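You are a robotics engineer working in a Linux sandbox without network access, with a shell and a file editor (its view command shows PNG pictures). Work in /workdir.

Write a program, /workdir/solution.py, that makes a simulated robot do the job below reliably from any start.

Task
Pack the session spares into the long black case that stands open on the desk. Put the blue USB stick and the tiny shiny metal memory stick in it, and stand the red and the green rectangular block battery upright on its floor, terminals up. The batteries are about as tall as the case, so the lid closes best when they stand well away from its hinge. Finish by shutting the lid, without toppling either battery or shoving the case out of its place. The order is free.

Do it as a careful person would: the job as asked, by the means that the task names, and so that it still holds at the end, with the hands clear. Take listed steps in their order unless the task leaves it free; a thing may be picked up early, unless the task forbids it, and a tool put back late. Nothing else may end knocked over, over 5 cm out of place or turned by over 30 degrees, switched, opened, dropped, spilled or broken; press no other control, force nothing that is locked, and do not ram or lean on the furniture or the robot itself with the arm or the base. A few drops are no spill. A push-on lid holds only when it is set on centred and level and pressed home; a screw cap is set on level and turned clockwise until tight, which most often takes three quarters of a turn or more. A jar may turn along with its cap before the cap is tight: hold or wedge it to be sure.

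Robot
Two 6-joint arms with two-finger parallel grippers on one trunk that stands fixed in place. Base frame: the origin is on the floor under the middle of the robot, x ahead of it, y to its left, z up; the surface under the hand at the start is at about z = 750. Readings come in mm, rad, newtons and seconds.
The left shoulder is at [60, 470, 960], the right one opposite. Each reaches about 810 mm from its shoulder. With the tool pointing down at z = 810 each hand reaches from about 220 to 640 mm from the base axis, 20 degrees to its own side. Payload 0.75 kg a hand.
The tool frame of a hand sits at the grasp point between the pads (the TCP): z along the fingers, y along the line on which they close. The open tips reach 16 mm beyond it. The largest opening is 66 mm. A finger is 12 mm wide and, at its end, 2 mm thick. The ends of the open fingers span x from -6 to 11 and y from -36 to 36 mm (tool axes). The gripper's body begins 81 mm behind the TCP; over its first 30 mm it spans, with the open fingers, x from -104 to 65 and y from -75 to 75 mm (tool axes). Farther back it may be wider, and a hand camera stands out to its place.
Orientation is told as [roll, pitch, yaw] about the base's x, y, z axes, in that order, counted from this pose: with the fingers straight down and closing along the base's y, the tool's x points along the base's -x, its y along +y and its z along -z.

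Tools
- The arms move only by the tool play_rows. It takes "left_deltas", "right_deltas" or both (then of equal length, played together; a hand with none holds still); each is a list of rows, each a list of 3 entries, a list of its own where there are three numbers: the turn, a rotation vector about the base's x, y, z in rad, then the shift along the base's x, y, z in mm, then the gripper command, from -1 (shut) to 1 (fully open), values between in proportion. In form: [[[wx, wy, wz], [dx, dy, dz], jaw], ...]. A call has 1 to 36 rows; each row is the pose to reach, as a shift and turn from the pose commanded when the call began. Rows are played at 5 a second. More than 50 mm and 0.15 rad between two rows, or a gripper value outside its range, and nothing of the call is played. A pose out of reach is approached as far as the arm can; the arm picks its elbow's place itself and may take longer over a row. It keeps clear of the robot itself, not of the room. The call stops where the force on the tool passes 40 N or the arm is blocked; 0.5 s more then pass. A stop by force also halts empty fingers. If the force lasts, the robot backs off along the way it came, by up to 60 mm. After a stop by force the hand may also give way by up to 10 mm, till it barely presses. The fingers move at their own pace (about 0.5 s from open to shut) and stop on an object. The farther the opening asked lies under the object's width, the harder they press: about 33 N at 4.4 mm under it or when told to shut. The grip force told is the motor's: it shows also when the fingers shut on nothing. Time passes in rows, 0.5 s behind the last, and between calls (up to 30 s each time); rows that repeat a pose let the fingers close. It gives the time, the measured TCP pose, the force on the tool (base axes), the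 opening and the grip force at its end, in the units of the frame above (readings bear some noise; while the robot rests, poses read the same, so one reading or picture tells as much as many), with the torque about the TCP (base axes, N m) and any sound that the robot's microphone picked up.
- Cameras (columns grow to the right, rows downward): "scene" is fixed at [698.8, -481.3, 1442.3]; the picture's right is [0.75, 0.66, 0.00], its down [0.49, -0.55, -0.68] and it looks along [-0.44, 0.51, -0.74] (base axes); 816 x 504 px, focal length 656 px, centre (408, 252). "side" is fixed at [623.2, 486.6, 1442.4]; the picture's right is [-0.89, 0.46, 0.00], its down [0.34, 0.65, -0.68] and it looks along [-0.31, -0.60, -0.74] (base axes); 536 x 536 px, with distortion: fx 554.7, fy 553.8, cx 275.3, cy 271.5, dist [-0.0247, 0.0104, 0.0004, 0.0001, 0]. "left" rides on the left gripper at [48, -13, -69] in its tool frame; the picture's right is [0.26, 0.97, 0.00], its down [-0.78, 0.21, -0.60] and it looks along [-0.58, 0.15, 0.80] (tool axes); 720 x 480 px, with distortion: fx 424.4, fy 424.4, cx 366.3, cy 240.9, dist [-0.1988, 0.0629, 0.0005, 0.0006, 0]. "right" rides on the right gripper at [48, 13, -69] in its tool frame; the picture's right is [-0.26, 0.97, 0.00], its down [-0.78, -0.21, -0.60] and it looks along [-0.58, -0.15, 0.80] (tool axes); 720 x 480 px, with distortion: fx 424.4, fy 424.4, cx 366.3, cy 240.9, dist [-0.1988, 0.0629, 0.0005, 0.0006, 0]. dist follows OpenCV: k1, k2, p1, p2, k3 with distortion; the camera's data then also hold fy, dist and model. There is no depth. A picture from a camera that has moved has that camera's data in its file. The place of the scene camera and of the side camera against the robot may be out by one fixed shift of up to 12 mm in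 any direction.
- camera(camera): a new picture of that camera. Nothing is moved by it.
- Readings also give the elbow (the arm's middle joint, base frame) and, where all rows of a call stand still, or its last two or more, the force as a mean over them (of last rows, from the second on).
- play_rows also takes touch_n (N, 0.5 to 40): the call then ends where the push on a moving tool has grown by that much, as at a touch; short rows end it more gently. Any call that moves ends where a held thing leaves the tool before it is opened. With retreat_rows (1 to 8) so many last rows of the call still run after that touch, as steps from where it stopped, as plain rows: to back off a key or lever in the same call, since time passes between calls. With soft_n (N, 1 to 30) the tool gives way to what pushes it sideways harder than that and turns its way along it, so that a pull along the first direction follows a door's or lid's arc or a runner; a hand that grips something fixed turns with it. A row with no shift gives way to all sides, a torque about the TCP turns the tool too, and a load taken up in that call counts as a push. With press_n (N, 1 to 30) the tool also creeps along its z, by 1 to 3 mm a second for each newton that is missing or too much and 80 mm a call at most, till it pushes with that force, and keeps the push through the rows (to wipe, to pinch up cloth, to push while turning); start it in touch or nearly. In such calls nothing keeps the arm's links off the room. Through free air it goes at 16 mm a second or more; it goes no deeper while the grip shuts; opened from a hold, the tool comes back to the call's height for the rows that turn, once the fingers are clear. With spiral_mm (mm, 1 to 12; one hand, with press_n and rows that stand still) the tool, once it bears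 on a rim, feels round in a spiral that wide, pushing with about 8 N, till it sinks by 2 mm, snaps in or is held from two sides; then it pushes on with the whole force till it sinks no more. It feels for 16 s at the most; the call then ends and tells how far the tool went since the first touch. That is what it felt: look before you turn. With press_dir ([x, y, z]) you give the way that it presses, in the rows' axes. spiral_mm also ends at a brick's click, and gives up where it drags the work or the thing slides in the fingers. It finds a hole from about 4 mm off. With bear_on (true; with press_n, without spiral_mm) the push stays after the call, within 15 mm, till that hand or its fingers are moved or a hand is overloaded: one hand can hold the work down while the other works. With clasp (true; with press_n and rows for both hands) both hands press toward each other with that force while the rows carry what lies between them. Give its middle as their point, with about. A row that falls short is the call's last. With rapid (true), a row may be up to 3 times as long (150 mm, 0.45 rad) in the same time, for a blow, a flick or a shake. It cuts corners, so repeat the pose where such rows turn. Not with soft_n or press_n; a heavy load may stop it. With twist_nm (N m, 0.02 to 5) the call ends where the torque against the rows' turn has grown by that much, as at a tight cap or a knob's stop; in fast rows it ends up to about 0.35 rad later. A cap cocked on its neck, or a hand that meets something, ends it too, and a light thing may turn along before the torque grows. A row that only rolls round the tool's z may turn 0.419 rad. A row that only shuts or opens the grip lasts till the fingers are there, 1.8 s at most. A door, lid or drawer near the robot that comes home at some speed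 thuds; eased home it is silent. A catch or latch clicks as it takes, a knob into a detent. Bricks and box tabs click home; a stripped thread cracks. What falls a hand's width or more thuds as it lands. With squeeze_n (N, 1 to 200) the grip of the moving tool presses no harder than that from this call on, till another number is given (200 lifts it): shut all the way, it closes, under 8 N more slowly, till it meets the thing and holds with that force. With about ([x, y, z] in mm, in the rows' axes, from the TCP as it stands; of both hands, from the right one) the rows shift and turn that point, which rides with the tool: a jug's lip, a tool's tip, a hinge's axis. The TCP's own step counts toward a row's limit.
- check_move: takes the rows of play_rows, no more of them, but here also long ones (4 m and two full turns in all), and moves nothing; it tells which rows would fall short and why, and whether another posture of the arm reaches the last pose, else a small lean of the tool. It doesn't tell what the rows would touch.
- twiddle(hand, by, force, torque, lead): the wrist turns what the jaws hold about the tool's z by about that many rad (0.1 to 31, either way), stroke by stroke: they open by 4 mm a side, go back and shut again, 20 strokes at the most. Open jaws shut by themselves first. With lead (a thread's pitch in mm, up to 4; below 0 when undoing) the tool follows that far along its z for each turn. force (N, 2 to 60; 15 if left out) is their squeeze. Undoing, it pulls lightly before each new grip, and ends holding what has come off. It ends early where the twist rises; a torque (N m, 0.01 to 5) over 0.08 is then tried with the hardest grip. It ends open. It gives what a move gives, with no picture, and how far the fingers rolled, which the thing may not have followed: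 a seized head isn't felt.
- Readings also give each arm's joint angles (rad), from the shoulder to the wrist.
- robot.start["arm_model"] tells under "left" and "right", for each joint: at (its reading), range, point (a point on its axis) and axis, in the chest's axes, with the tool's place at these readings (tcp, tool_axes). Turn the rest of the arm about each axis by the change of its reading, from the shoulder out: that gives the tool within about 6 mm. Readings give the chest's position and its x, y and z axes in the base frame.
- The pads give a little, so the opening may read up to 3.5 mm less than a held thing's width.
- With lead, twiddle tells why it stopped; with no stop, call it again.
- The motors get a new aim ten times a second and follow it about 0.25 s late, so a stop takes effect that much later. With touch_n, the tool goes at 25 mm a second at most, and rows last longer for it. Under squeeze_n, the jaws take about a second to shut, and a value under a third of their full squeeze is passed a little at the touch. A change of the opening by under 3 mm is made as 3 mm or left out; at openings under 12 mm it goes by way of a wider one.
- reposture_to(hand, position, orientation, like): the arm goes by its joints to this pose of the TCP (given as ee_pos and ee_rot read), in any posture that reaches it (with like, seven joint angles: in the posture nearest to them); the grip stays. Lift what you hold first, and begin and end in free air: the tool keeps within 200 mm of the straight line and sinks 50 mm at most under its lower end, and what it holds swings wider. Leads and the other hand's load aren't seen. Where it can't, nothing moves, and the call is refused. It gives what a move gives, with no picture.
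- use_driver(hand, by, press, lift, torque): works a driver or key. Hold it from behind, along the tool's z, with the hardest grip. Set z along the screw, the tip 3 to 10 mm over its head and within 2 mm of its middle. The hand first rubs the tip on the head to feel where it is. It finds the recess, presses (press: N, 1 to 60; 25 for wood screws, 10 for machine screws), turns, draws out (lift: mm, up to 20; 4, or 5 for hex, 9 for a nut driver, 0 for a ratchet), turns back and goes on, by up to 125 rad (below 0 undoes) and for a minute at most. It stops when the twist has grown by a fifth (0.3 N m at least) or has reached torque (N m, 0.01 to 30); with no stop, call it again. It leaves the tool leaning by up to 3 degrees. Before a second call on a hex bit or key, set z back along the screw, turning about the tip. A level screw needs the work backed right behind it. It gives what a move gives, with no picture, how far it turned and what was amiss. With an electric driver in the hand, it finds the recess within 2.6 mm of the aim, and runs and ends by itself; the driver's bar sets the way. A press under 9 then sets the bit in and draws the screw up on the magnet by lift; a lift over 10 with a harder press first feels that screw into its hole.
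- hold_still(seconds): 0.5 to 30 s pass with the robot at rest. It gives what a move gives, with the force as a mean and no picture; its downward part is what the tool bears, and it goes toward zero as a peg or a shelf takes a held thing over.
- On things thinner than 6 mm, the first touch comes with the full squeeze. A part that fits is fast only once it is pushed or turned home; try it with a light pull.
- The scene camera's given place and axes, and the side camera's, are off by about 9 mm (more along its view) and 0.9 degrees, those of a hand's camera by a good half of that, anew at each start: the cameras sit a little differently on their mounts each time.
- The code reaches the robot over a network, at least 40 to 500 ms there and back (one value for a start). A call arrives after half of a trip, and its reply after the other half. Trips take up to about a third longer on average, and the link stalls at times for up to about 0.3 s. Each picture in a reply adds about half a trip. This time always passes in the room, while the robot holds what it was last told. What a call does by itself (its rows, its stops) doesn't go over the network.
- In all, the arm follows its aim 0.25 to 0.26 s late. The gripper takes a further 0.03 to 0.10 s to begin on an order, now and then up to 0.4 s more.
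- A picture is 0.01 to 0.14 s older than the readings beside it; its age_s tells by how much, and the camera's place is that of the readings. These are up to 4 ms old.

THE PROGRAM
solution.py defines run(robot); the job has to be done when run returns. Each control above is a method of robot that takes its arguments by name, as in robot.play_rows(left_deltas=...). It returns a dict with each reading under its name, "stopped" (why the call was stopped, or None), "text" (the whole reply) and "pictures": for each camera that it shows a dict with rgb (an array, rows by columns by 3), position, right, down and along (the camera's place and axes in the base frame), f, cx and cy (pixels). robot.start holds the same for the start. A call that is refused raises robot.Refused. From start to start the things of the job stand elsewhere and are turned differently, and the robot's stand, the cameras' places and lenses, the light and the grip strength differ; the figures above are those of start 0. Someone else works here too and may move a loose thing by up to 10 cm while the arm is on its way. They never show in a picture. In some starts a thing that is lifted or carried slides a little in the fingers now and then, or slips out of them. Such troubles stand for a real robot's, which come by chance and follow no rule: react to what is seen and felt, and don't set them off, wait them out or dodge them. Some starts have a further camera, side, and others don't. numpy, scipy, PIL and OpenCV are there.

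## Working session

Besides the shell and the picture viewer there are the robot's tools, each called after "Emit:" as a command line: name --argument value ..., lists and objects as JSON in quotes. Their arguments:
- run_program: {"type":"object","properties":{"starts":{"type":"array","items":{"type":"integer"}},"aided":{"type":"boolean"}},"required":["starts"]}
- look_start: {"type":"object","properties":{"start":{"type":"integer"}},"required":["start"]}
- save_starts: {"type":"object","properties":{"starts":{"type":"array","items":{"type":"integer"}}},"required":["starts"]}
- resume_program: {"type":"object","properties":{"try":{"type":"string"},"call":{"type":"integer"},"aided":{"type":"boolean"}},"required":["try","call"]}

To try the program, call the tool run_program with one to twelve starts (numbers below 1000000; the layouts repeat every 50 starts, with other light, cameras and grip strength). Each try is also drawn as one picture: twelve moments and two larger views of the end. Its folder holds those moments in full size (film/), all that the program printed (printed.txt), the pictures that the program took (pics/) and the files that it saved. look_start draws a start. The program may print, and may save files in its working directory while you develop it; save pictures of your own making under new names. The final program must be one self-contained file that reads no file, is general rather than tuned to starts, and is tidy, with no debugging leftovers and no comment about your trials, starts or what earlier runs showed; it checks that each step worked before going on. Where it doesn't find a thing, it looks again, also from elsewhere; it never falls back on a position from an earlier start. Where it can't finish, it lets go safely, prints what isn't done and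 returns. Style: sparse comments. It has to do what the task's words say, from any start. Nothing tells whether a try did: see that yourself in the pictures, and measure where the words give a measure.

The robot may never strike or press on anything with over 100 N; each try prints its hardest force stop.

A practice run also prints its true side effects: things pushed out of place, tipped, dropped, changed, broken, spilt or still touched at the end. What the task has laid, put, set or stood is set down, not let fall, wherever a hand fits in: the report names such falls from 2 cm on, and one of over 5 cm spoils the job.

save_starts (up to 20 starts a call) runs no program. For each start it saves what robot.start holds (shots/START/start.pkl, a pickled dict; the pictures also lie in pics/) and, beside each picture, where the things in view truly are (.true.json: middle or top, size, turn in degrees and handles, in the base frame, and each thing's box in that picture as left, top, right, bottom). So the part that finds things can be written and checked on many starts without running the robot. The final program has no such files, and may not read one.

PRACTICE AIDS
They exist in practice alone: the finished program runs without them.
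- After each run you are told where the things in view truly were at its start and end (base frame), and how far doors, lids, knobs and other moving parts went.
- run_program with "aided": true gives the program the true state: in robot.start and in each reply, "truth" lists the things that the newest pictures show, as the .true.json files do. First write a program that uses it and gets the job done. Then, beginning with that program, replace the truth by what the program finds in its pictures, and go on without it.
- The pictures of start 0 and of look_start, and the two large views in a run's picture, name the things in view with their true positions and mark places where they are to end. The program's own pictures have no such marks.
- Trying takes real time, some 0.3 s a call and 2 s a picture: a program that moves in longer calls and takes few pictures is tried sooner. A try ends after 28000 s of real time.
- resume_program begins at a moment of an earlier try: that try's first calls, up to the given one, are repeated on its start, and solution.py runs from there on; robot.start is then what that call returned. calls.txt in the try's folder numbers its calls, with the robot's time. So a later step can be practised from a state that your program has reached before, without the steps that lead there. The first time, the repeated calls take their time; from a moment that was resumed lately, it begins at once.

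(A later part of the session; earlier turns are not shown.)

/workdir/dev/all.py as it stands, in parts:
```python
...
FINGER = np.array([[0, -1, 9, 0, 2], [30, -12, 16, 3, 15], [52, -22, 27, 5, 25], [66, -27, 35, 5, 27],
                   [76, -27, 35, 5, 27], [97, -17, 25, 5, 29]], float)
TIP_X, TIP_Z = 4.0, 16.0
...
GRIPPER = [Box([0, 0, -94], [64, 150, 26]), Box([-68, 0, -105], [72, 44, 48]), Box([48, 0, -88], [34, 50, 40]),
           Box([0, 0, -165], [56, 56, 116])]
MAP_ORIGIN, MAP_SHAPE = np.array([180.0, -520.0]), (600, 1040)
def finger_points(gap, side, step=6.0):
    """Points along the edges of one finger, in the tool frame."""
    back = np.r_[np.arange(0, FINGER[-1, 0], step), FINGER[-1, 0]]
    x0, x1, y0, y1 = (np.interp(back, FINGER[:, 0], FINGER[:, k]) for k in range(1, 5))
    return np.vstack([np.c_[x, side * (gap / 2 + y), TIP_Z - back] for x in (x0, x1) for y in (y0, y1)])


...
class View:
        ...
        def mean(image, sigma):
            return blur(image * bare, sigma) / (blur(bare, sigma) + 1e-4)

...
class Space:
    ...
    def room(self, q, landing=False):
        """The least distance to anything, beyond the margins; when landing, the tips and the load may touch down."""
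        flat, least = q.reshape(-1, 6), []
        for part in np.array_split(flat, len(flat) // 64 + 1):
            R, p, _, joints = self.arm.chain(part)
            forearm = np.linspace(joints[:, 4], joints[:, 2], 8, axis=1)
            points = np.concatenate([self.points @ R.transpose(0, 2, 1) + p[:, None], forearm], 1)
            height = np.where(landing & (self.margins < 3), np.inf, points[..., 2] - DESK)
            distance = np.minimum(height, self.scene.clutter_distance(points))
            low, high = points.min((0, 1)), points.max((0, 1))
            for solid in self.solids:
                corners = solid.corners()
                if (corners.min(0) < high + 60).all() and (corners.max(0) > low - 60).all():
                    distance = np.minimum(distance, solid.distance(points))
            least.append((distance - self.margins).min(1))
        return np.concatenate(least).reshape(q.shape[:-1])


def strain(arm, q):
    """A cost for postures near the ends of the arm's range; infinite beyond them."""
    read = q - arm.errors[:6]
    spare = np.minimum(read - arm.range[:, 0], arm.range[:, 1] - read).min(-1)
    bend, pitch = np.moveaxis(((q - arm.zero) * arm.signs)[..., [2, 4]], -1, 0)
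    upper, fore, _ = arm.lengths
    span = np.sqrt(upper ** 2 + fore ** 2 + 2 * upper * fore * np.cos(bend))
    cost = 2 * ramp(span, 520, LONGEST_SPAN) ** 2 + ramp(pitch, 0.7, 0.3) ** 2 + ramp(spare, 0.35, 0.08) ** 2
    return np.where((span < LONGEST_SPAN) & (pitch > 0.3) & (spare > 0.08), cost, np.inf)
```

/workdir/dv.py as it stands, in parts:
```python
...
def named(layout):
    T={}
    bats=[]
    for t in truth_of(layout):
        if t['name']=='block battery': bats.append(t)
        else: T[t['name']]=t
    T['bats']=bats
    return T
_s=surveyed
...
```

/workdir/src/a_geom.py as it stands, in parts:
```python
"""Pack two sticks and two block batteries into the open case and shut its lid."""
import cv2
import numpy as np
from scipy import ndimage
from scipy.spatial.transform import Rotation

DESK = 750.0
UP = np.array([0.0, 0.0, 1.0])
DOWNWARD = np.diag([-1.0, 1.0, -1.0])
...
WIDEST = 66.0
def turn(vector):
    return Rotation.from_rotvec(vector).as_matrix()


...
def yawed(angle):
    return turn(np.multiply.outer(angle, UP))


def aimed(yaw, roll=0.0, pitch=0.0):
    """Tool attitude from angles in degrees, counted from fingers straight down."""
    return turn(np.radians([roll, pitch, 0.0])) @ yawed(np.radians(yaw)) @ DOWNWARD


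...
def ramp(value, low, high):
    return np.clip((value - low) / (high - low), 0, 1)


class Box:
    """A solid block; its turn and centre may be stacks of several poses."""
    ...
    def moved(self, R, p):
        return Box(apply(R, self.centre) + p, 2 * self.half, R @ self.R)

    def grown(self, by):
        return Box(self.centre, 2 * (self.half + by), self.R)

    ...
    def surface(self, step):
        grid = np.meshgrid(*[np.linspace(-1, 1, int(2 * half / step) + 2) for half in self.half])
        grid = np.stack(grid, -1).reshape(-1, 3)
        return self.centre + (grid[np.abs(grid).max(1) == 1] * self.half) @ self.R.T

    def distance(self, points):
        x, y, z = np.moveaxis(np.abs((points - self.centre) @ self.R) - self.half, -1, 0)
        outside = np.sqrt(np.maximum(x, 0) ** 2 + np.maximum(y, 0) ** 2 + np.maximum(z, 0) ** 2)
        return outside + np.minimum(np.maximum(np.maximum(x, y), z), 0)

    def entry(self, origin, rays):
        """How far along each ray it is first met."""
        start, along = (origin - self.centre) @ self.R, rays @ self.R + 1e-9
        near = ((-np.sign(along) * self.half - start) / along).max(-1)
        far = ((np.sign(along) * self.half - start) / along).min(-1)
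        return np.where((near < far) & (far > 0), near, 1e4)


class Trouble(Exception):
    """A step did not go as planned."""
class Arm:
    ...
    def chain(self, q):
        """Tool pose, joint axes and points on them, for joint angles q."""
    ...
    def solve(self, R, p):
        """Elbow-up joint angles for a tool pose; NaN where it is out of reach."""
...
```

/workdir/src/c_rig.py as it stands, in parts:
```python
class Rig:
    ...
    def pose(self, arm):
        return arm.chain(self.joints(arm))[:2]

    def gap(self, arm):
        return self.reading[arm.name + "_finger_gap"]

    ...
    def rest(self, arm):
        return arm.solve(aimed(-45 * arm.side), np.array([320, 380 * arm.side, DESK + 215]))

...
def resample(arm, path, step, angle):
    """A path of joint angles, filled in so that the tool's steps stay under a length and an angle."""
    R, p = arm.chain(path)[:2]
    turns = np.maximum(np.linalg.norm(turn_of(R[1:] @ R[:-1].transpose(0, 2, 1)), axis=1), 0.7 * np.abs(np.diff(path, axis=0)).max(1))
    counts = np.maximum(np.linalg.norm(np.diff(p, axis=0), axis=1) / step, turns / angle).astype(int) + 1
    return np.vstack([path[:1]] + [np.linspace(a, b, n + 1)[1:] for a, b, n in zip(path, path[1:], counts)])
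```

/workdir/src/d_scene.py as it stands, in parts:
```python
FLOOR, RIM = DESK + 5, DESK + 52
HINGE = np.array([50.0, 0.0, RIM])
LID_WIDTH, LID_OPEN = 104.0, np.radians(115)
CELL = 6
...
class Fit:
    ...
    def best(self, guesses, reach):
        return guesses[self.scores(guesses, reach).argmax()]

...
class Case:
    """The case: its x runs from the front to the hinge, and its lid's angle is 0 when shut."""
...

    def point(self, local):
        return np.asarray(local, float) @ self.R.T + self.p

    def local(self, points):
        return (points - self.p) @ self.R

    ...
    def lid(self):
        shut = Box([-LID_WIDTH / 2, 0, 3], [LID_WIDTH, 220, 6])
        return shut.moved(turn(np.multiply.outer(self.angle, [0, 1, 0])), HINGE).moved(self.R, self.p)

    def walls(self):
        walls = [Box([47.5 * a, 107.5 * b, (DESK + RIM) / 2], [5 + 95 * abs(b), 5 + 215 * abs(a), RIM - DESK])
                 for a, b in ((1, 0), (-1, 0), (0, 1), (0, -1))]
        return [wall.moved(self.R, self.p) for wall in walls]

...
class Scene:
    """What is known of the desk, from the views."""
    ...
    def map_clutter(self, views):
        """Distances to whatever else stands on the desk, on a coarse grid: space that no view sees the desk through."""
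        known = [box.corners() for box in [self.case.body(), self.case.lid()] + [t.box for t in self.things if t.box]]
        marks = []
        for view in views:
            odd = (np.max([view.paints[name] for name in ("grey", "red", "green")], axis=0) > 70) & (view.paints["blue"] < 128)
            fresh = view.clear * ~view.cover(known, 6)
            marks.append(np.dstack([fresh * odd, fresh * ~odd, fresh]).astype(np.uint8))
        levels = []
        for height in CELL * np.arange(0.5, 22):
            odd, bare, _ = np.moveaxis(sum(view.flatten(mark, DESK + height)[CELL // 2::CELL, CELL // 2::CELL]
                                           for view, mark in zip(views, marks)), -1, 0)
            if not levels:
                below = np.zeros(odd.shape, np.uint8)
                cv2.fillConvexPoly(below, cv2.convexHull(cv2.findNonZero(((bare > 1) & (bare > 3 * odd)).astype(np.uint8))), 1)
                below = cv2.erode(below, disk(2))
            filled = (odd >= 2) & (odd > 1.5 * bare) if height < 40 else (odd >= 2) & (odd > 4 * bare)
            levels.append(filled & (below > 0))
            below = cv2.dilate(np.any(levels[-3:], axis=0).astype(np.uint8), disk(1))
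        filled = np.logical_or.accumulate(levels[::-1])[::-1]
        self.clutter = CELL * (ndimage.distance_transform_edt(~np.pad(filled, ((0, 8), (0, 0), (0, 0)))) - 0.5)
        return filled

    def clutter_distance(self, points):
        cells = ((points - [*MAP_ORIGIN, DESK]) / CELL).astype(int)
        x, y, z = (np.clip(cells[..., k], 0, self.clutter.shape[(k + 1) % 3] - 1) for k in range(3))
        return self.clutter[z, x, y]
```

```bash
cd /workdir; python - <<'E'
import re
s=open('src/a_geom.py').read()
s=s.replace('''import cv2
import numpy as np
from scipy import ndimage
from scipy.spatial.transform import Rotation
''','''import heapq

import cv2
import numpy as np
from scipy import ndimage
from scipy.sparse.csgraph import dijkstra
from scipy.spatial.transform import Rotation
''')
s=s.replace('''def aimed(yaw''','''def pitched(angle):
    return turn(np.multiply.outer(angle, [0.0, 1.0, 0.0]))


def rolled(angle):
    return turn(np.multiply.outer(angle, [1.0, 0.0, 0.0]))


def combinations(*choices):
    return np.array(np.meshgrid(*choices), float).reshape(len(choices), -1)


def aimed(yaw''')
open('src/a_geom.py','w').write(s)
s=open('src/d_scene.py').read()
s=s.replace("shut.moved(turn(np.multiply.outer(self.angle, [0, 1, 0])), HINGE)","shut.moved(pitched(self.angle), HINGE)")
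s=s.replace('''                below = np.zeros(odd.shape, np.uint8)
                cv2.fillConvexPoly(below, cv2.convexHull(cv2.findNonZero(((bare > 1) & (bare > 3 * odd)).astype(np.uint8))), 1)
''','''                patches = ndimage.label((bare > 1) & (bare > 3 * odd))[0]
                desk = (patches == 1 + np.bincount(patches.ravel())[1:].argmax()).astype(np.uint8)
                below = cv2.fillConvexPoly(0 * desk, cv2.convexHull(cv2.findNonZero(desk)), 1)
''')
open('src/d_scene.py','w').write(s)
E
cat > src/e_plan.py <<'E'


PLINTH = Box([0, 0, 780], [320, 1400, 110])
LONGEST_SPAN = 588.0
HOVER, LOOSE = 65.0, 12.0


class Space:
    """Tells how freely an arm, maybe with a load, moves among the things on the desk."""

    def __init__(self, scene, arm, thing=None, load=None, lid_angle=None):
        self.scene, self.arm = scene, arm
        fingers = [finger_points(0, side) for side in (-1, 1)]
        fingers = [np.vstack([finger, finger.reshape(2, -1, 3).mean(0)]) for finger in fingers]
        hand = np.vstack(fingers + [box.surface(18) for box in GRIPPER])
        self.points = np.vstack([hand, load.surface(7)]) if load else hand
        self.spread = np.zeros(self.points.shape)
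        self.spread[:2 * len(fingers[0]), 1] = np.repeat([-0.5, 0.5], len(fingers[0]))
        self.margins = np.r_[1.5 + 0.07 * (TIP_Z - hand[:, 2]), [1.5] * (len(self.points) - len(hand)), [45] * 8]
        other = scene.rig.other(arm)
        self.solids = [PLINTH] + [box.moved(*scene.rig.pose(other)).grown(15) for box in GRIPPER]
        self.solids += [item.box for item in scene.things if item.box and item is not thing]
        self.solids += scene.case.walls() + [scene.case.opened(lid_angle).lid()]

    def room(self, q, gap, landing=False):
        """The least distance to anything, beyond the margins; when landing, the tips and the load may touch down."""
        flat, least = np.c_[q.reshape(-1, 6), np.broadcast_to(gap, q.shape[:-1]).ravel()], []
        for part in np.array_split(flat, len(flat) // 64 + 1):
            R, p, _, joints = self.arm.chain(part[:, :6])
            hand = (self.points + self.spread * part[:, 6, None, None]) @ R.transpose(0, 2, 1) + p[:, None]
            points = np.concatenate([hand, np.linspace(joints[:, 4], joints[:, 2], 8, axis=1)], 1)
            height = np.where(landing & (self.margins < 3.5), np.inf, points[..., 2] - DESK + 6 * landing)
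            distance = np.minimum(height, self.scene.clutter_distance(points))
            for solid in self.solids:
                corners = solid.corners()
                near = ((points > corners.min(0) - 60) & (points < corners.max(0) + 60)).all(-1)
                distance[near] = np.minimum(distance[near], solid.distance(points[near]))
            least.append((distance - self.margins).min(1))
        return np.concatenate(least).reshape(q.shape[:-1])

    def strokes(self, q, gap, costs):
        """Of many short paths, those that are free, the cheapest first, as (cost, index)."""
        smooth = np.abs(np.diff(q, axis=1)).max((1, 2)) < 0.4
        costs = np.where(smooth, costs + strain(self.arm, q).max(1), np.inf)
        gap = np.broadcast_to(gap, len(q))
        order, waiting = np.argsort(costs)[:np.isfinite(costs).sum()], []
        for part in np.array_split(order, len(order) // 24 + 1) * bool(len(order)):
            while waiting and waiting[0][0] <= costs[part[0]]:
                yield heapq.heappop(waiting)
            part = part[self.room(q[part, -1], gap[part], True) > 0]
            for i in part:
                room = self.room(q[i], gap[i], True).min()
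                if room > 0:
                    heapq.heappush(waiting, (costs[i] + 2 * ramp(room, 9, 0) ** 2, i))
        yield from sorted(waiting)

    def route(self, start, goal, gap):
        """Joint angles from start to goal, by the shortest and lowest free way through sampled poses."""
        arm, ends = self.arm, np.array([start, goal])
        end_room, end_p = self.room(ends, gap), arm.chain(ends)[1]

        def free(q):
            away = np.linalg.norm(arm.chain(q)[1][:, None] - end_p, axis=-1)
            return self.room(q, gap) > np.minimum(12, (end_room - 1.5 + 0.2 * away).min(1))

        def passable(a, b):
            path = resample(arm, np.array([a, b]), 10, 0.08)
            return np.isfinite(strain(arm, path[1:-1], 0.5)).all() and free(path[::4]).all() and free(path).all()

        random, nodes, known = np.random.default_rng(0), ends, {}
        for count, wide in ((0, 0), (120, 0.6), (400, 1.3)):
            R, p = arm.chain(start + np.clip(random.uniform(-0.3, 1.3, (count, 1)), 0, 1) * (goal - start))[:2]
            q = arm.solve(turn(random.normal(0, 0.2 * wide, (count, 3))) @ R,
                          p + wide * random.uniform([-150, -150, -20], [150, 150, 170], (count, 3)))
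            q = q[np.isfinite(strain(arm, q))]
            nodes = np.vstack([nodes, q[free(q)]]) if len(q) else nodes
            p = arm.chain(nodes)[1]
            lengths = np.linalg.norm(p[:, None] - p, axis=-1) + 60 * np.abs(nodes[:, None] - nodes).max(-1) + 20
            lengths *= 1 + (p[:, None, 2] + p[:, 2] - 2 * DESK) / 400
            for _ in range(250):
                for edge, good in known.items():
                    lengths[edge] *= good
                before, way = dijkstra(lengths, indices=1, return_predecessors=True)[1], [0]
                while before[way[-1]] >= 0:
                    way.append(before[way[-1]])
                if way[-1] != 1:
                    break
                for a, b in zip(way, way[1:]):
                    if (a, b) not in known:
                        known[a, b] = known[b, a] = passable(nodes[a], nodes[b])
                    if not known[a, b]:
                        break
                else:
                    return nodes[way[1:]]
        raise Trouble(f"no free way for the {arm.name} arm")


def strain(arm, q, caution=1.0):
    """A cost for postures near the ends of the arm's range; infinite beyond them."""
    read = q - arm.errors[:6]
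    spare = np.minimum(read - arm.range[:, 0], arm.range[:, 1] - read).min(-1)
    bend, pitch = np.moveaxis(((q - arm.zero) * arm.signs)[..., [2, 4]], -1, 0)
    upper, fore, _ = arm.lengths
    span = np.sqrt(upper ** 2 + fore ** 2 + 2 * upper * fore * np.cos(bend))
    cost = 2 * ramp(span, 520, LONGEST_SPAN) ** 2 + ramp(pitch, 0.7, 0.3) ** 2 + ramp(spare, 0.35, 0.08) ** 2
    return np.where((caution * span < LONGEST_SPAN) & (pitch > 0.3 * caution) & (spare > 0.08 * caution), cost, np.inf)


def straight(arm, R, p, back):
    """Joint angles along straight lines that end at tool poses and begin by a vector back from them."""
    return arm.solve(R[..., None, :, :], p[..., None, :] + np.linspace(1, 0, 6)[:, None] * back[..., None, :])


def lowest(R, points):
    return (points @ R.swapaxes(-1, -2))[..., 2].min(-1)


def tips(gap):
    return np.array([[x, y, TIP_Z] for x in FINGER[0, 1:3] for y in (-gap / 2 - 2, gap / 2 + 2)])


class Grasp:
    """A way to take a thing: the path in, the opening on it, and the thing's width and block in the hand."""

    def __init__(self, arm, path, opening, width, load, cost):
        self.arm, self.path, self.opening, self.width, self.load, self.cost = arm, path, opening, width, load, cost


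def grasps(scene, arm, thing, lid_angle=None):
    """The ways in which an arm can take a thing, the best first."""
    box = thing.box
    wide, long = sorted(np.argsort(np.abs(box.R[2]))[:2], key=lambda k: box.half[k])
    length, width, height = 2 * box.half[long], 2 * box.half[wide], 2 * np.abs(box.R[2]) @ box.half
    upright, thin = height > length, height < 10
    askew = np.arange(-60, 61, 12) if thin else [0] if upright else [-15, 0, 15]
    flip, askew, tilt, roll, shift = combinations([0, 180], np.r_[askew, [90] * int(length < 45)], np.arange(-48, 49, 6),
                                                  [0, -6, 6][:1 + 2 * thin], [0, -11, 11][:1 + 2 * thin])
    across = askew == 90
    slant = np.radians(askew * ~across)
    widths = np.where(across, length, width)
    openings = widths / np.cos(slant) + 12 * np.abs(np.tan(slant)) + 16
    costs = (slant / 0.6) ** 2 + (tilt / 45) ** 2 + np.abs(roll) / 10 + np.abs(shift) / 20 + across * (0.5 + 0.5 * thin)
    costs[(across & ((roll != 0) | (shift != 0))) | (openings > WIDEST)] = np.inf
    heading = np.arctan2(box.R[1, long], box.R[0, long]) + np.radians(flip + askew)
    R = yawed(heading) @ rolled(np.radians(roll)) @ pitched(np.radians(tilt)) @ DOWNWARD
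    spots = box.centre + np.outer(shift, box.R[:, long])
    p = spots - R @ [TIP_X, 0, TIP_Z - min(height / 3, TIP_Z)]
    if upright:
        p[:, 2] += height / 2 - 14
    else:
        p[:, 2] = box.centre[2] - height / 2 + (height - 8) / 4 - lowest(R, tips(width + 10))
    q = straight(arm, R, p, -HOVER * R[..., 2])
    costs += 0.15 * np.abs(q[:, 0] - scene.rig.joints(arm)).max(1)
    for cost, i in Space(scene, arm, thing, None, lid_angle).strokes(q, openings, costs):
        squared = box.moved(np.eye(3), -spots[i]).moved(yawed(slant[i]), spots[i] - p[i])
        yield Grasp(arm, q[i], openings[i], widths[i], squared.moved(R[i].T, 0), cost)


def set_down(scene, grasp, thing, spots, costs, posture):
    """The best path to put a held thing on one of some spots in a posture, as (cost, path); None if there is none."""
    arm, load = grasp.arm, grasp.load
    leans = [0, -10, 10] if thing.standing else [0, -15, 15, -30, 30, -45, 45]
    spot, yaw, lean, along = combinations(range(len(spots)), np.radians(np.arange(0, 360, 15)), leans, [0, 1])
    spot = spot.astype(int)
    R = scene.case.R @ yawed(yaw) @ posture @ load.R.T @ pitched(np.radians(lean))
    p = spots[spot] - R @ load.centre
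    p[:, 2] = spots[spot, 2] - lowest(R, np.vstack([load.corners(), tips(grasp.width)]))
    back = np.where(along[:, None] > 0, -R[..., 2], UP)
    q = straight(arm, R, p, back * (RIM + 16 - spots[spot, 2:]) / np.maximum(back[:, 2:], 0.3))
    costs = costs[spot] + np.abs(lean) / (5 if thing.standing else 30) + 0.1 * along + 0.15 * np.abs(q[:, 0] - grasp.path[0]).max(1)
    costs[(back[:, 2] < 0.5) | (R[:, 2, 2] > -0.4)] = np.inf
    for cost, i in Space(scene, arm, thing, load).strokes(q, grasp.width + LOOSE, costs):
        return cost, q[i]


def berths(scene, arm, thing):
    """Spots on the case's floor and their costs: each arm fills it from its own end, batteries far from the hinge."""
    x, y = combinations([-25, -19, -12] if thing.standing else [-6, 6], np.arange(-80, 81, 10))
    costs = (80 - arm.side * y) / 50 + (x + 25) / 15 * thing.standing
    return scene.case.point(np.c_[x, y, np.full(len(x), FLOOR)]), costs
E
python - <<'E'
s=open('/workdir/src/d_scene.py').read()
s=s.replace('''    def point(self, local):''','''    def opened(self, angle):
        return self if angle is None else Case([*self.numbers[:3], angle])

    def point(self, local):''')
open('/workdir/src/d_scene.py','w').write(s)
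s=open('/workdir/src/c_rig.py').read()
s=s.replace('''    def gap(self, arm):''','''    def other(self, arm):
        return next(other for other in self.arms.values() if other is not arm)

    def gap(self, arm):''')
open('/workdir/src/c_rig.py','w').write(s)
E
cat >> dv.py <<'E'
def true_scene(l):
    global _RIG
    if '_RIG' not in globals(): _RIG=_s('009_start1')
    T=named(l); sc=Scene(_RIG); c=T['microphone case']['centre']; sc.case=Case([c[0],c[1],0,LID_OPEN])
    for th,t in zip(sc.things,T['bats']+[T['usb stick'],T['memory stick']]): th.box=Box(t['centre'],th.size,yawed(np.radians(t['yaw'])))
    F=np.zeros((30,100,173),bool); x,y=np.meshgrid(np.arange(100)*6+183,np.arange(173)*6-517,indexing='ij')
    F[:19]|=np.hypot(x-c[0]-235,y-c[1]-185)<26; F[:2]|=x>c[0]+196
    sc.clutter=CELL*(ndimage.distance_transform_edt(~F)-.5); return sc
E
cat > t7.py <<'E'
exec(open('dv.py').read())
np.set_printoptions(precision=1,suppress=True,linewidth=200,sign=' ')
for l in range(int(sys.argv[1]),int(sys.argv[2])):
    sc=true_scene(l); o='%2d'%l; t0=time.time()
    for th in sc.things:
        arm=sc.rig.arms['left' if th.standing else 'right']; best=None
        for lid in (None,np.radians(20)):
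            for n,g in enumerate(grasps(sc,arm,th,lid)):
                if n>30 or best and g.cost+1>best[0]: break
                pl=set_down(sc,g,th,*berths(sc,arm,th),np.eye(3))
                if pl and (not best or g.cost+pl[0]<best[0]): best=g.cost+pl[0],g,pl[1]
            if best: break
        if not best: o+='| NONE                      '; continue
        _,g,q=best; R,p=arm.chain(g.path[-1])[:2]; R2,p2=arm.chain(q[-1])[:2]
        sp=Space(sc,arm,th,g.load,lid); b=g.load.moved(R2,p2)
        try: n1=len(Space(sc,arm,lid_angle=lid).route(sc.rig.rest(arm),g.path[0],g.opening)); n2=len(sp.route(g.path[0],q[0],g.width))
        except Trouble: n1=n2=0
        o+='|%s%.1f+%.1f t%2.0f/%2.0f o%2.0f %3.0f,%3.0f r%d%d'%('L' if lid else ' ',g.cost,best[0]-g.cost,np.degrees(np.arccos(-R[2,2])),np.degrees(np.arccos(-R2[2,2])),g.opening,*sc.case.local(b.centre)[:2],n1,n2)
        th.box=b
    print(o,'%.0fs'%(time.time()-t0),flush=True)
E
(OMP_NUM_THREADS=1 timeout 550 python t7.py 0 20 > dev/a.txt 2>&1 &  OMP_NUM_THREADS=1 timeout 550 python t7.py 20 40 > dev/b.txt 2>&1; wait); cat dev/a.txt dev/b.txt
```

```text
 0| 1.1+1.7 t12/12 o42 -19, 60 r12| 0.4+3.5 t12/12 o34 -19, 10 r12| 1.3+2.2 t13/19 o37   6,-60 r12| 0.4+4.8 t24/21 o28   6,-20 r12 106s
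 1| 0.2+2.1 t12/12 o34 -12, 60 r11|L1.5+4.6 t24/24 o34 -12, 10 r12| 0.1+2.4 t 6/24 o34   6,-50 r12| NONE                       101s
 2| 0.5+2.9 t24/24 o34 -12, 60 r12| NONE                      | 0.2+1.9 t12/18 o34  -6,-60 r12|L4.5+2.7 t31/16 o40   6, -0 r12 67s
 3| 0.1+1.5 t 0/ 0 o34 -19, 60 r11| 2.3+4.4 t24/24 o42 -12,  0 r12| 0.5+2.0 t12/18 o34  -6,-60 r12| NONE                       129s
20| 0.3+2.1 t18/18 o34 -12, 60 r12| 0.3+4.8 t18/18 o34 -12, 10 r12| 0.5+2.2 t18/27 o37   6,-60 r12| NONE                       111s
21| 0.2+2.3 t12/12 o34 -12, 60 r11| 3.1+7.5 t36/26 o34 -12, 10 r12| 0.1+2.0 t 6/ 6 o34   6,-50 r12| 0.6+3.0 t30/ 0 o28  -6,-80 r12 112s
22| 1.5+2.8 t18/18 o42 -12, 60 r12| 1.2+5.8 t24/24 o34 -12, 10 r11| 0.3+1.7 t 0/ 0 o34  -6,-60 r11| 6.7+3.1 t31/ 6 o61   6,-40 r12 64s
23| 1.2+3.6 t18/18 o34 -12, 60 r11| NONE                      | 0.2+1.9 t12/12 o34   6,-50 r12| NONE                       54s
24| 0.1+1.4 t 0/ 0 o34 -19, 60 r11| 2.2+3.6 t18/18 o34 -12, 10 r12| 0.8+1.9 t12/12 o37   6,-50 r13| 0.5+4.8 t24/21 o31   6,-20 r12 85s
25| 0.2+1.4 t 0/ 0 o34 -19, 60 r11| NONE                      | 0.2+2.0 t12/18 o34   6,-60 r12| 0.9+3.2 t30/15 o31   6,-10 r12 55s
```

```bash
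cd /workdir; python - <<'E'
s=open('src/a_geom.py').read()
a=s.index('    def distance(self, points):'); b=s.index('    def entry(')
s=s[:a]+'''    def distance(self, columns):
        """Distances of points, given as three rows of coordinates; 0 inside."""
        beyond = np.abs(self.R.T.astype(np.float32) @ columns - np.float32(self.centre @ self.R)[:, None])
        beyond = np.maximum(beyond - np.float32(self.half)[:, None], 0) ** 2
        return np.sqrt(beyond[0] + beyond[1] + beyond[2])

'''+s[b:]
open('src/a_geom.py','w').write(s)
s=open('src/d_scene.py').read()
a=s.index('    def clutter_distance(')
s=s[:a]+'''    def clutter_distance(self, columns):
        x, y, z = ((columns - np.float32([*MAP_ORIGIN, DESK])[:, None]) / CELL).astype(np.int32)
        return self.clutter.ravel()[np.ravel_multi_index((z, x, y), self.clutter.shape, "clip")]
'''
open('src/d_scene.py','w').write(s)
s=open('src/e_plan.py').read()
a=s.index('class Space:'); b=s.index('    def route(')
s=s[:a]+'''def probes(load, step):
    """Points on the hand and its load: place, share of the opening that shifts it, and margin to keep."""
    rows = []
    for side in (-1, 1):
        finger = finger_points(0, side, step)
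        rows.append(np.insert(np.vstack([finger, finger.reshape(2, -1, 3).mean(0)]), 3, side / 2, 1))
    rows = np.vstack(rows + [np.insert(box.surface(3.6 * step), 3, 0, 1) for box in GRIPPER])
    rows = np.c_[rows, 1.5 + 0.07 * (TIP_Z - rows[:, 2])]
    return np.vstack([rows] + ([np.insert(load.surface(1.4 * step), [3, 3], [0, 1.5], 1)] if load else []))


class Space:
    """Tells how freely an arm, maybe with a load, moves among the things on the desk."""

    def __init__(self, scene, arm, thing=None, load=None, lid_angle=None):
        self.scene, self.arm = scene, arm
        self.fine, self.coarse = probes(load, 5), probes(load, 22)
        other = scene.rig.pose(scene.rig.other(arm))
        self.solids = [PLINTH] + [box.moved(*other).grown(15) for box in GRIPPER]
        self.solids += [item.box for item in scene.things if item.box and item is not thing]
        self.solids += scene.case.walls() + [scene.case.opened(lid_angle).lid()]
        self.bounds = [(corners.min(0) - 35, corners.max(0) + 35) for corners in map(Box.corners, self.solids)]

    def room(self, q, gap, landing=False, rough=False):
        """The least distance to anything, beyond the margins; when landing, the tips and the load may touch down."""
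        points = self.coarse if rough else self.fine
        margins = np.r_[points[:, 4], [34] * 6]
        ground = np.where(landing & (margins < 3.5), -np.inf, DESK - 6 * landing)
        R, p, _, joints = self.arm.chain(q.reshape(-1, 6))
        spread = R[..., 1] * np.broadcast_to(gap, q.shape[:-1]).reshape(-1, 1)
        frames, least = np.concatenate([R, spread[..., None], p[..., None]], 2).swapaxes(0, 1), np.zeros(len(p))
        forearm = np.linspace(joints[:, 4].T, joints[:, 2].T, 6, axis=-1)
        for part in np.array_split(np.arange(len(p)), len(p) * len(points) // 20000 + 1):
            cloud = np.concatenate([frames[:, part] @ np.insert(points[:, :4], 4, 1, 1).T, forearm[:, part]], 2)
            columns = np.float32(cloud).reshape(3, -1)
            distance, low, high = self.scene.clutter_distance(columns), columns.min(1, initial=1e4), columns.max(1, initial=-1e4)
            for solid, (start, end) in zip(self.solids, self.bounds):
                if (start < high).all() and (end > low).all():
                    distance = np.minimum(distance, solid.distance(columns))
            least[part] = (np.minimum(distance.reshape(cloud.shape[1:]), cloud[2] - ground) - margins).min(1)
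        return least.reshape(q.shape[:-1])

    def strokes(self, q, gap, costs):
        """Of many short paths, those that are free, the cheapest first, as (cost, index)."""
        def tightness(room):
            return np.where(room > 0, 2.5 * ramp(room, 8, 0) ** 2, np.inf)

        smooth = np.abs(np.diff(q, axis=1)).max((1, 2)) < 0.4
        costs, gap = np.where(smooth, costs + strain(self.arm, q).max(1), np.inf), np.broadcast_to(gap, len(q))
        order, waiting = np.argsort(costs)[:np.isfinite(costs).sum()], []
        # each is checked roughly first, and in full only when it comes to the top
        while len(order) or waiting:
            if len(order) and (not waiting or costs[order[0]] < waiting[0][0]):
                part, order = order[:200], order[200:]
                guesses = costs[part] + tightness(self.room(q[part, -1], gap[part], True, True))
                waiting = sorted(waiting + [(guess, i, False) for guess, i in zip(guesses, part) if guess < np.inf])
                continue
            cost, i, checked = heapq.heappop(waiting)
            if checked:
                yield cost, i
            elif (cost := costs[i] + tightness(self.room(q[i], gap[i], True).min())) < np.inf:
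                heapq.heappush(waiting, (cost, i, True))

'''+s[b:]
s=s.replace("HOVER, LOOSE = 65.0, 12.0","HOVER, LOOSE = 65.0, 9.0")
s=s.replace("p = spots - R @ [TIP_X, 0, TIP_Z - min(height / 3, TIP_Z)]","p = spots - R @ [TIP_X, 0, TIP_Z - min(height / 3, 10)]")
s=s.replace("p[:, 2] += height / 2 - 14","p[:, 2] += height / 2 - 13")
s=s.replace("[-25, -19, -12] if","[-26, -21, -16, -11, -6] if")
s=s.replace("leans = [0, -10, 10] if thing.standing","leans = [0] if thing.standing")
s=s.replace("    costs[(back[:, 2] < 0.5) | (R[:, 2, 2] > -0.4)] = np.inf","    costs[(back[:, 2] < 0.5 + 0.48 * 0) | (R[:, 2, 2] > -0.4) | (along * back[:, 2] > 0.97)] = np.inf").replace(" + 0.48 * 0","")
open('src/e_plan.py','w').write(s)
E
sed -i 's/for th in sc.things:/for th in sc.things[2:]+sc.things[:2]:/' t7.py
OMP_NUM_THREADS=1 timeout 550 python -m cProfile -s tottime t7.py 1 3 | head -24
```

```text
         538370 function calls (521887 primitive calls) in 0.480 seconds

   Ordered by: internal time

   ncalls  tottime  percall  cumtime  percall filename:lineno(function)
    80/77    0.046    0.001    0.049    0.001 {built-in method _imp.create_dynamic}
      415    0.041    0.000    0.041    0.000 {built-in method marshal.loads}
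       40    0.024    0.001    0.024    0.001 {built-in method builtins.compile}
      820    0.019    0.000    0.019    0.000 {method 'read' of '_io.BufferedReader' objects}
    80/64    0.017    0.000    0.046    0.001 {built-in method _imp.exec_dynamic}
      239    0.013    0.000    0.013    0.000 {built-in method builtins.eval}
  699/112    0.009    0.000    0.022    0.000 _parser.py:511(_parse)
  633/594    0.008    0.000    0.029    0.000 {built-in method builtins.__build_class__}
 1288/112    0.006    0.000    0.014    0.000 _compiler.py:37(_compile)
59850/58532    0.006    0.000    0.006    0.000 {built-in method builtins.len}
     2281    0.006    0.000    0.006    0.000 {built-in method posix.stat}
      921    0.006    0.000    0.023    0.000 <frozen importlib._bootstrap_external>:1621(find_spec)
    431/1    0.006    0.000    0.481    0.481 {built-in method builtins.exec}
      820    0.006    0.000    0.006    0.000 {built-in method _io.open_code}
    35282    0.005    0.000    0.005    0.000 {built-in method builtins.isinstance}
      125    0.005    0.000    0.009    0.000 inspect.py:900(cleandoc)
     1471    0.005    0.000    0.010    0.000 _docscrape.py:168(_is_at_section)
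     1930    0.004    0.000    0.011    0.000 _docscrape.py:67(read_to_condition)
     4868    0.004    0.000    0.007    0.000 <frozen importlib._bootstrap_external>:131(_path_join)
```

```bash
cd /workdir; (OMP_NUM_THREADS=1 timeout 550 python t7.py 0 20 > dev/a.txt 2>&1 &  OMP_NUM_THREADS=1 timeout 550 python t7.py 20 40 > dev/b.txt 2>&1; wait); cat dev/a.txt dev/b.txt
```

```text
 0| 1.3+2.2 t13/19 o37   6,-60 r12| 0.1+2.7 t 0/15 o28   6,-20 r11| 0.7+1.1 t12/12 o42 -21, 60 r12| 0.4+2.7 t12/12 o34 -21, 10 r12 5s
 1| 0.1+2.1 t 6/24 o34   6,-60 r12| 0.9+3.6 t18/27 o28   6,-20 r12| 0.2+1.5 t 6/ 6 o34 -21, 70 r11|L0.9+3.4 t30/30 o34  -6, 20 r00 6s
 2| 0.2+1.9 t12/18 o34   6,-70 r12|L4.4+2.3 t31/16 o40   6,-20 r12| 0.5+1.7 t18/18 o34 -21, 70 r12|L3.5+4.6 t30/30 o42 -11, 20 r00 5s
 3| 0.5+2.0 t12/18 o34  -6,-60 r12| 0.2+2.8 t12/12 o28   6,-10 r12| 0.1+1.0 t 0/ 0 o34 -21, 70 r11| 1.2+3.0 t24/24 o42 -16, 20 r12 5s
 4| 1.1+1.8 t 8/ 8 o37   6,-50 r12| 0.4+1.7 t12/12 o28   6,-10 r12| 0.2+0.9 t 6/ 6 o34 -21, 70 r11| 3.0+4.1 t30/30 o34  -6, 20 r12 5s
 5| 0.2+1.7 t 0/ 0 o34  -6,-60 r12| 0.2+1.5 t12/12 o28   6,-20 r13| 0.1+1.0 t 0/ 0 o34 -21, 70 r11| 0.7+2.6 t24/24 o34 -11, 20 r12 5s
 6| 0.2+1.9 t 0/ 0 o37  -6,-60 r12| 0.2+1.5 t12/12 o28   6,-20 r12| 0.7+2.5 t30/30 o34  -6, 60 r13|L2.4+2.5 t24/24 o42 -11, 10 r00 6s
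 7| 0.3+1.7 t 0/ 0 o34  -6,-60 r11| 0.3+1.6 t12/12 o31   6,-20 r12| 0.1+0.9 t 0/ 0 o34 -21, 70 r11|L0.9+2.3 t18/18 o42 -16, 20 r00 6s
 8| 0.3+2.0 t 0/ 0 o34  -6,-60 r11| 0.2+1.4 t12/12 o28   6,-20 r12| 0.5+1.1 t 6/ 6 o34 -26, 70 r11|L1.2+2.2 t18/18 o42 -16, 10 r00 6s
 9| 0.5+1.9 t18/27 o34   6,-70 r12| 0.3+1.5 t12/12 o31   6,-20 r12| 0.1+1.0 t 0/ 0 o34 -21, 70 r11| 0.7+2.5 t24/24 o34 -11, 20 r12 5s
10| 1.5+1.8 t36/ 6 o34  -6,-70 r12| 0.3+2.3 t12/12 o28   6,-10 r11| 0.5+2.4 t18/18 o34 -21, 70 r12| 1.3+5.6 t18/18 o42  -6, 50 r12 6s
11| 0.2+2.1 t12/18 o34   6,-60 r12| 1.7+4.2 t30/15 o56   6, -0 r13| 1.1+1.7 t24/24 o42 -11, 60 r12|L3.6+4.2 t30/30 o42 -16, 10 r00 6s
12| 0.2+1.9 t 6/24 o34   6,-60 r12| 2.5+2.9 t30/15 o40   6,-20 r12| 0.4+2.5 t18/18 o34 -21, 70 r11| 0.5+4.9 t24/24 o34  -6, 40 r12 7s
13| 0.1+1.9 t 6/ 6 o34  -6,-60 r11|L3.5+2.0 t36/11 o31   6,-80 r13| 0.2+1.0 t 6/ 6 o34 -26, 70 r11| 0.2+2.4 t12/12 o34 -21, 20 r12 6s
14| 0.1+1.8 t 0/ 0 o34  -6,-60 r11| 1.9+1.7 t30/ 6 o31   6,-80 r12| 0.2+0.9 t 6/ 6 o34 -21, 70 r11| 1.3+4.2 t30/30 o34  -6, 20 r12 5s
15| 0.2+1.9 t12/18 o34   6,-60 r12| 0.4+1.8 t12/12 o28   6,-10 r12| 0.2+0.9 t 6/ 6 o34 -21, 70 r11| 0.2+1.9 t 0/ 0 o34 -21, 20 r12 5s
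16| 0.2+1.7 t 0/ 0 o34  -6,-60 r11| 0.9+2.2 t30/15 o31   6,-20 r12| 0.1+0.9 t 0/ 0 o34 -21, 70 r11| 0.2+1.8 t12/12 o34 -21, 20 r12 5s
17| 0.3+1.9 t12/18 o37   6,-60 r12| 0.5+3.1 t18/12 o31   6,-20 r12| 0.1+1.0 t 6/ 6 o34 -26, 70 r11|L0.9+2.4 t12/12 o42 -21, 20 r00 7s
18| 4.1+2.3 t48/19 o56  -6,-60 r13| 1.1+3.2 t18/27 o31   6,-30 r12| 0.1+1.6 t 6/ 6 o34 -21, 70 r11| 0.4+3.4 t24/24 o34 -11, 20 r12 6s
19| 0.2+1.9 t 6/ 6 o34  -6,-60 r11| 0.9+1.8 t13/13 o28   6,-20 r13| 0.2+1.0 t 6/ 6 o34 -26, 70 r11| 1.5+3.4 t30/30 o42  -6, 10 r12 5s
20| 0.5+2.1 t18/27 o37   6,-60 r12| 0.8+4.5 t 6/16 o28   6, -0 r12| 0.2+1.5 t12/12 o34 -21, 70 r12| 0.3+3.3 t18/18 o34  -6, 40 r12 6s
21| 0.1+2.0 t 0/ 0 o34  -6,-60 r11| 0.2+1.9 t 6/ 9 o28   6,-20 r13| 0.2+1.7 t 6/ 6 o34 -21, 70 r11| 2.3+4.3 t30/30 o34  -6, 20 r12 5s
22| 0.3+1.7 t 0/ 0 o34  -6,-60 r11| 2.1+3.3 t36/ 6 o56  -6,-10 r13| 0.9+1.9 t18/18 o42 -16, 60 r12| 0.5+4.8 t18/18 o34  -6, 30 r11 4s
23| 0.2+1.9 t12/18 o34   6,-60 r12| NONE                      | 0.7+2.4 t18/18 o34 -21, 70 r11| 1.2+5.0 t18/18 o34  -6, 40 r12 4s
24| 0.7+1.9 t 6/ 6 o37  -6,-60 r12| 0.2+2.2 t12/12 o28   6,-20 r12| 0.1+1.0 t 6/ 6 o34 -21, 70 r11| 0.9+3.2 t30/30 o34  -6, 20 r12 5s
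25| 0.2+2.0 t12/18 o34   6,-60 r12| 0.8+3.0 t30/15 o31   6,-20 r12| 0.2+0.9 t 0/ 0 o34 -21, 70 r11|L3.7+3.4 t30/30 o42  -6, 10 r00 7s
26| 1.9+1.8 t 6/24 o47   6,-60 r12| 0.4+2.1 t12/12 o28   6, -0 r13| 0.4+1.6 t12/12 o34 -21, 70 r11| 0.3+3.4 t18/18 o34  -6, 40 r12 7s
27| 0.1+1.9 t 0/ 0 o34  -6,-60 r12| 7.0+1.9 t36/11 o28   6,-80 r13| 0.2+1.8 t12/12 o34 -21, 70 r12| 1.4+3.8 t24/24 o34 -11, 30 r12 4s
28| 0.2+1.7 t 0/ 0 o37  -6,-60 r12| 0.2+1.5 t12/12 o28   6,-20 r12| 0.1+1.0 t 6/ 6 o34 -21, 70 r11| 0.1+2.0 t 0/ 0 o34 -21, 20 r11 5s
29| 1.2+1.9 t30/15 o41   6,-70 r12| 0.2+2.2 t12/12 o28   6,-20 r12| 0.1+1.0 t 0/ 0 o34 -21, 70 r11|L0.5+2.6 t24/24 o34 -11, 20 r00 7s
30| 0.1+1.9 t 6/ 6 o34  -6,-60 r11| 2.0+4.3 t36/ 6 o56  -6,-10 r12| 0.4+2.4 t18/18 o34 -21, 70 r12|L2.7+5.7 t18/18 o42  -6, 50 r00 7s
31| 1.8+1.9 t30/15 o41  -6,-70 r13| 0.3+2.1 t18/ 3 o28  -6,-20 r12| 0.1+0.9 t 0/ 0 o34 -21, 70 r11| 3.1+2.7 t24/24 o42 -11, 10 r13 4s
32| 0.2+2.0 t 6/24 o34   6,-60 r12| 1.8+3.6 t30/15 o31  -6,-30 r12| 0.3+1.3 t12/12 o34 -21, 70 r11| 0.4+3.2 t18/18 o34 -16, 20 r12 6s
33| 0.1+2.1 t 6/24 o34   6,-60 r12| 0.2+4.1 t12/18 o28   6,-20 r12| 0.2+1.3 t12/12 o34 -21, 70 r11| 1.1+3.6 t24/24 o42 -16, 20 r12 6s
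34| 0.1+2.0 t 6/24 o34   6,-60 r12| 0.2+2.9 t12/18 o28   6,-20 r12| 0.3+1.4 t18/18 o34 -16, 60 r12| 0.3+2.7 t18/18 o34 -16, 10 r12 5s
35| 0.2+2.0 t 6/24 o34   6,-60 r12| 0.2+4.2 t12/18 o28   6,-20 r12| 0.2+1.5 t12/12 o34 -21, 70 r12| 2.1+5.0 t36/36 o42  -6, 20 r12 6s
36| 0.4+1.7 t12/18 o34   6,-70 r12| 0.2+1.4 t12/12 o28   6,-20 r12| 0.4+1.9 t18/18 o34 -11, 60 r12|L0.5+2.5 t18/18 o34 -16, 10 r00 7s
37| 0.1+2.0 t 6/24 o34   6,-60 r12| 0.1+2.9 t 0/15 o28   6,-20 r12| 0.2+1.0 t 6/ 6 o34 -26, 70 r11| 0.4+2.2 t12/12 o34 -21, 20 r12 6s
38| 0.3+2.0 t 6/24 o34   6,-60 r12| 3.4+3.2 t48/19 o34   6,-20 r12| 0.2+1.4 t12/12 o34 -21, 70 r11| 1.4+4.7 t30/30 o42  -6, 20 r12 5s
39| 0.2+1.9 t12/18 o34   6,-60 r12| 1.1+2.3 t13/13 o31   6,-10 r12| 0.4+1.9 t18/18 o34 -11, 60 r12| 0.4+2.9 t18/18 o34 -21, 10 r12 7s
```

```bash
cd /workdir; python - <<'E'
s=open('src/e_plan.py').read()
a=s.index("    askew = np.arange(-60"); b=s.index("    heading = np.arctan2")
s=s[:a]+'''    if thin:
        choices = np.r_[-60:61:12, 90], [0, -6, 6], [0, -11, 11]
    else:
        choices = np.r_[-30:121:15] if upright else [-15, 0, 15], [0, -9, 9], [0]
    askew, roll, shift, flip, tilt = combinations(*choices, [0, 180], np.arange(-48, 49, 6))
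    across = askew > (60 if thin else 45)
    slant = np.radians(askew - 90 * across)
    widths = np.where(across, length, width)
    openings = widths / np.cos(slant) + (12 if thin else 20) * np.abs(np.tan(slant)) + 16
    costs = (slant / (0.6 if thin else 0.4)) ** 2 + (tilt / 45) ** 2 + np.abs(roll) / 8 + np.abs(shift) / 20 + 0.6 * across
    costs[(thin & across & ((roll != 0) | (shift != 0))) | (openings > WIDEST) | (np.abs(slant) > (1.1 if thin else 0.6))] = np.inf
'''+s[b:]
s=s.replace("np.arange(0, 360, 15)), leans","np.arange(0, 360, 15 - 5 * thing.standing)), leans")
s=s.replace("(x + 25) / 15 * thing.standing","((x + 26) / 14) ** 2 * thing.standing")
s=s.replace("[-26, -21, -16, -11, -6] if","[-26, -22, -18, -14, -10, -6] if")
s=s.replace("p[:, 2] += height / 2 - 13","p[:, 2] += height / 2 - 10")
open('src/e_plan.py','w').write(s)
E
(OMP_NUM_THREADS=1 timeout 550 python t7.py 0 20 > dev/a.txt 2>&1 &  OMP_NUM_THREADS=1 timeout 550 python t7.py 20 40 > dev/b.txt 2>&1; wait); cat dev/a.txt dev/b.txt | cut -d'|' -f1,4,5
```

```text
 0| 0.8+0.8 t12/12 o42 -22, 60 r12| 0.5+2.3 t18/18 o34 -18, 10 r12 6s
 1| 0.2+1.1 t12/12 o34 -18, 70 r11| 3.0+4.0 t36/36 o48 -14, 30 r12 8s
 2| 0.3+1.2 t18/18 o34 -22, 70 r12| 2.6+4.8 t36/36 o42 -14, 20 r12 6s
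 3| 0.1+0.7 t 0/ 0 o34 -22, 70 r11| 1.6+1.8 t15/15 o34 -18, 20 r12 7s
 4| 0.2+0.7 t 6/ 6 o34 -22, 70 r11| 2.3+2.6 t26/26 o40 -14, 30 r13 8s
 5| 0.1+0.7 t 0/ 0 o34 -22, 70 r11| 0.6+1.7 t12/12 o40 -22, 20 r12 6s
 6| 0.9+1.5 t24/24 o40 -18, 70 r12|L2.2+2.0 t24/24 o48 -18, 20 r00 11s
 7| 0.1+0.5 t 0/ 0 o34 -22, 70 r11|L1.0+1.8 t18/18 o42 -18, 20 r00 7s
 8| 0.4+1.0 t18/18 o34 -22, 70 r12|L1.3+1.7 t18/18 o42 -18, 20 r00 8s
 9| 0.1+0.7 t 0/ 0 o34 -22, 70 r11| 0.7+1.7 t18/18 o40 -18, 20 r12 5s
10| 0.5+1.9 t18/18 o34 -22, 70 r12| 1.1+5.2 t24/24 o42  -6, 50 r12 8s
11| 1.2+0.8 t12/12 o48 -22, 60 r12|L2.4+2.9 t24/24 o40 -18, 10 r00 10s
12| 0.4+1.9 t18/18 o34 -22, 70 r11| 0.5+4.8 t24/24 o34  -6, 40 r12 8s
13| 0.2+0.9 t 0/ 0 o34 -22, 70 r11| 0.2+2.1 t12/12 o34 -22, 20 r12 6s
14| 0.2+0.8 t 0/ 0 o34 -22, 70 r11| 1.3+2.9 t30/30 o40 -14, 20 r13 9s
15| 0.2+0.7 t 6/ 6 o34 -22, 70 r11| 0.2+1.7 t 0/ 0 o34 -22, 20 r13 6s
16| 0.1+0.5 t 0/ 0 o34 -22, 70 r11| 0.2+1.5 t12/12 o34 -22, 20 r12 6s
17| 0.1+0.8 t 0/ 0 o34 -22, 70 r11| 2.2+4.3 t36/36 o48 -10, 20 r12 9s
18| 0.2+1.1 t12/12 o34 -18, 70 r11| 0.4+3.0 t24/24 o34 -18, 20 r12 6s
19| 0.2+0.9 t 0/ 0 o34 -22, 70 r11| 1.4+2.1 t18/18 o48 -18, 20 r12 6s
20| 0.2+1.0 t12/12 o34 -22, 70 r12| 0.3+3.1 t18/18 o34 -18, 20 r12 7s
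21| 0.4+1.0 t12/12 o34 -22, 70 r11| 1.5+3.5 t24/24 o40 -22, 30 r12 7s
22| 0.9+1.5 t18/18 o42 -18, 60 r12| 0.5+4.5 t18/18 o34 -10, 30 r11 4s
23| 0.5+1.9 t18/18 o34 -22, 70 r11| 1.0+4.7 t24/24 o40  -6, 40 r12 6s
24| 0.1+0.7 t 6/ 6 o34 -22, 70 r11| 1.0+2.2 t24/24 o40 -18, 20 r12 8s
25| 0.2+0.9 t 0/ 0 o34 -22, 70 r11|L1.8+2.8 t30/30 o48 -14, 20 r00 10s
26| 0.4+1.1 t12/12 o34 -22, 70 r11| 0.3+3.6 t18/18 o34 -10, 40 r11 7s
27| 0.2+1.3 t12/12 o34 -22, 70 r12| 1.0+3.8 t30/30 o34 -14, 20 r12 6s
28| 0.1+0.7 t 6/ 6 o34 -22, 70 r11| 0.1+1.8 t 0/ 0 o34 -22, 20 r11 6s
29| 0.1+0.7 t 0/ 0 o34 -22, 70 r11| 2.0+2.9 t30/30 o40 -14, 20 r12 7s
30| 0.4+1.9 t18/18 o34 -22, 70 r12| 1.9+5.2 t24/24 o48  -6, 50 r12 7s
31| 0.1+0.6 t 0/ 0 o34 -22, 70 r11| 0.8+1.6 t 6/ 6 o40 -22, 20 r13 3s
32| 0.3+0.8 t12/12 o34 -22, 70 r11| 0.4+2.8 t18/18 o34 -18, 20 r12 6s
33| 0.2+0.9 t12/12 o34 -22, 70 r11| 1.2+2.9 t24/24 o42 -18, 20 r12 8s
34| 0.3+1.0 t18/18 o34 -22, 70 r12| 0.3+1.9 t18/18 o34 -18, 20 r13 5s
35| 0.2+1.0 t12/12 o34 -22, 70 r12| 1.7+3.2 t30/30 o48 -14, 20 r13 9s
36| 0.6+0.7 t12/12 o40 -22, 70 r12|L0.5+1.9 t18/18 o34 -18, 20 r00 8s
37| 0.2+0.9 t 0/ 0 o34 -22, 70 r11| 0.5+1.9 t18/18 o34 -18, 20 r12 6s
38| 0.2+0.9 t12/12 o34 -22, 70 r11| 1.9+3.3 t30/30 o48 -14, 20 r13 9s
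39| 0.6+0.8 t12/12 o40 -22, 70 r12| 0.3+2.0 t12/12 o34 -22, 20 r11 7s
```

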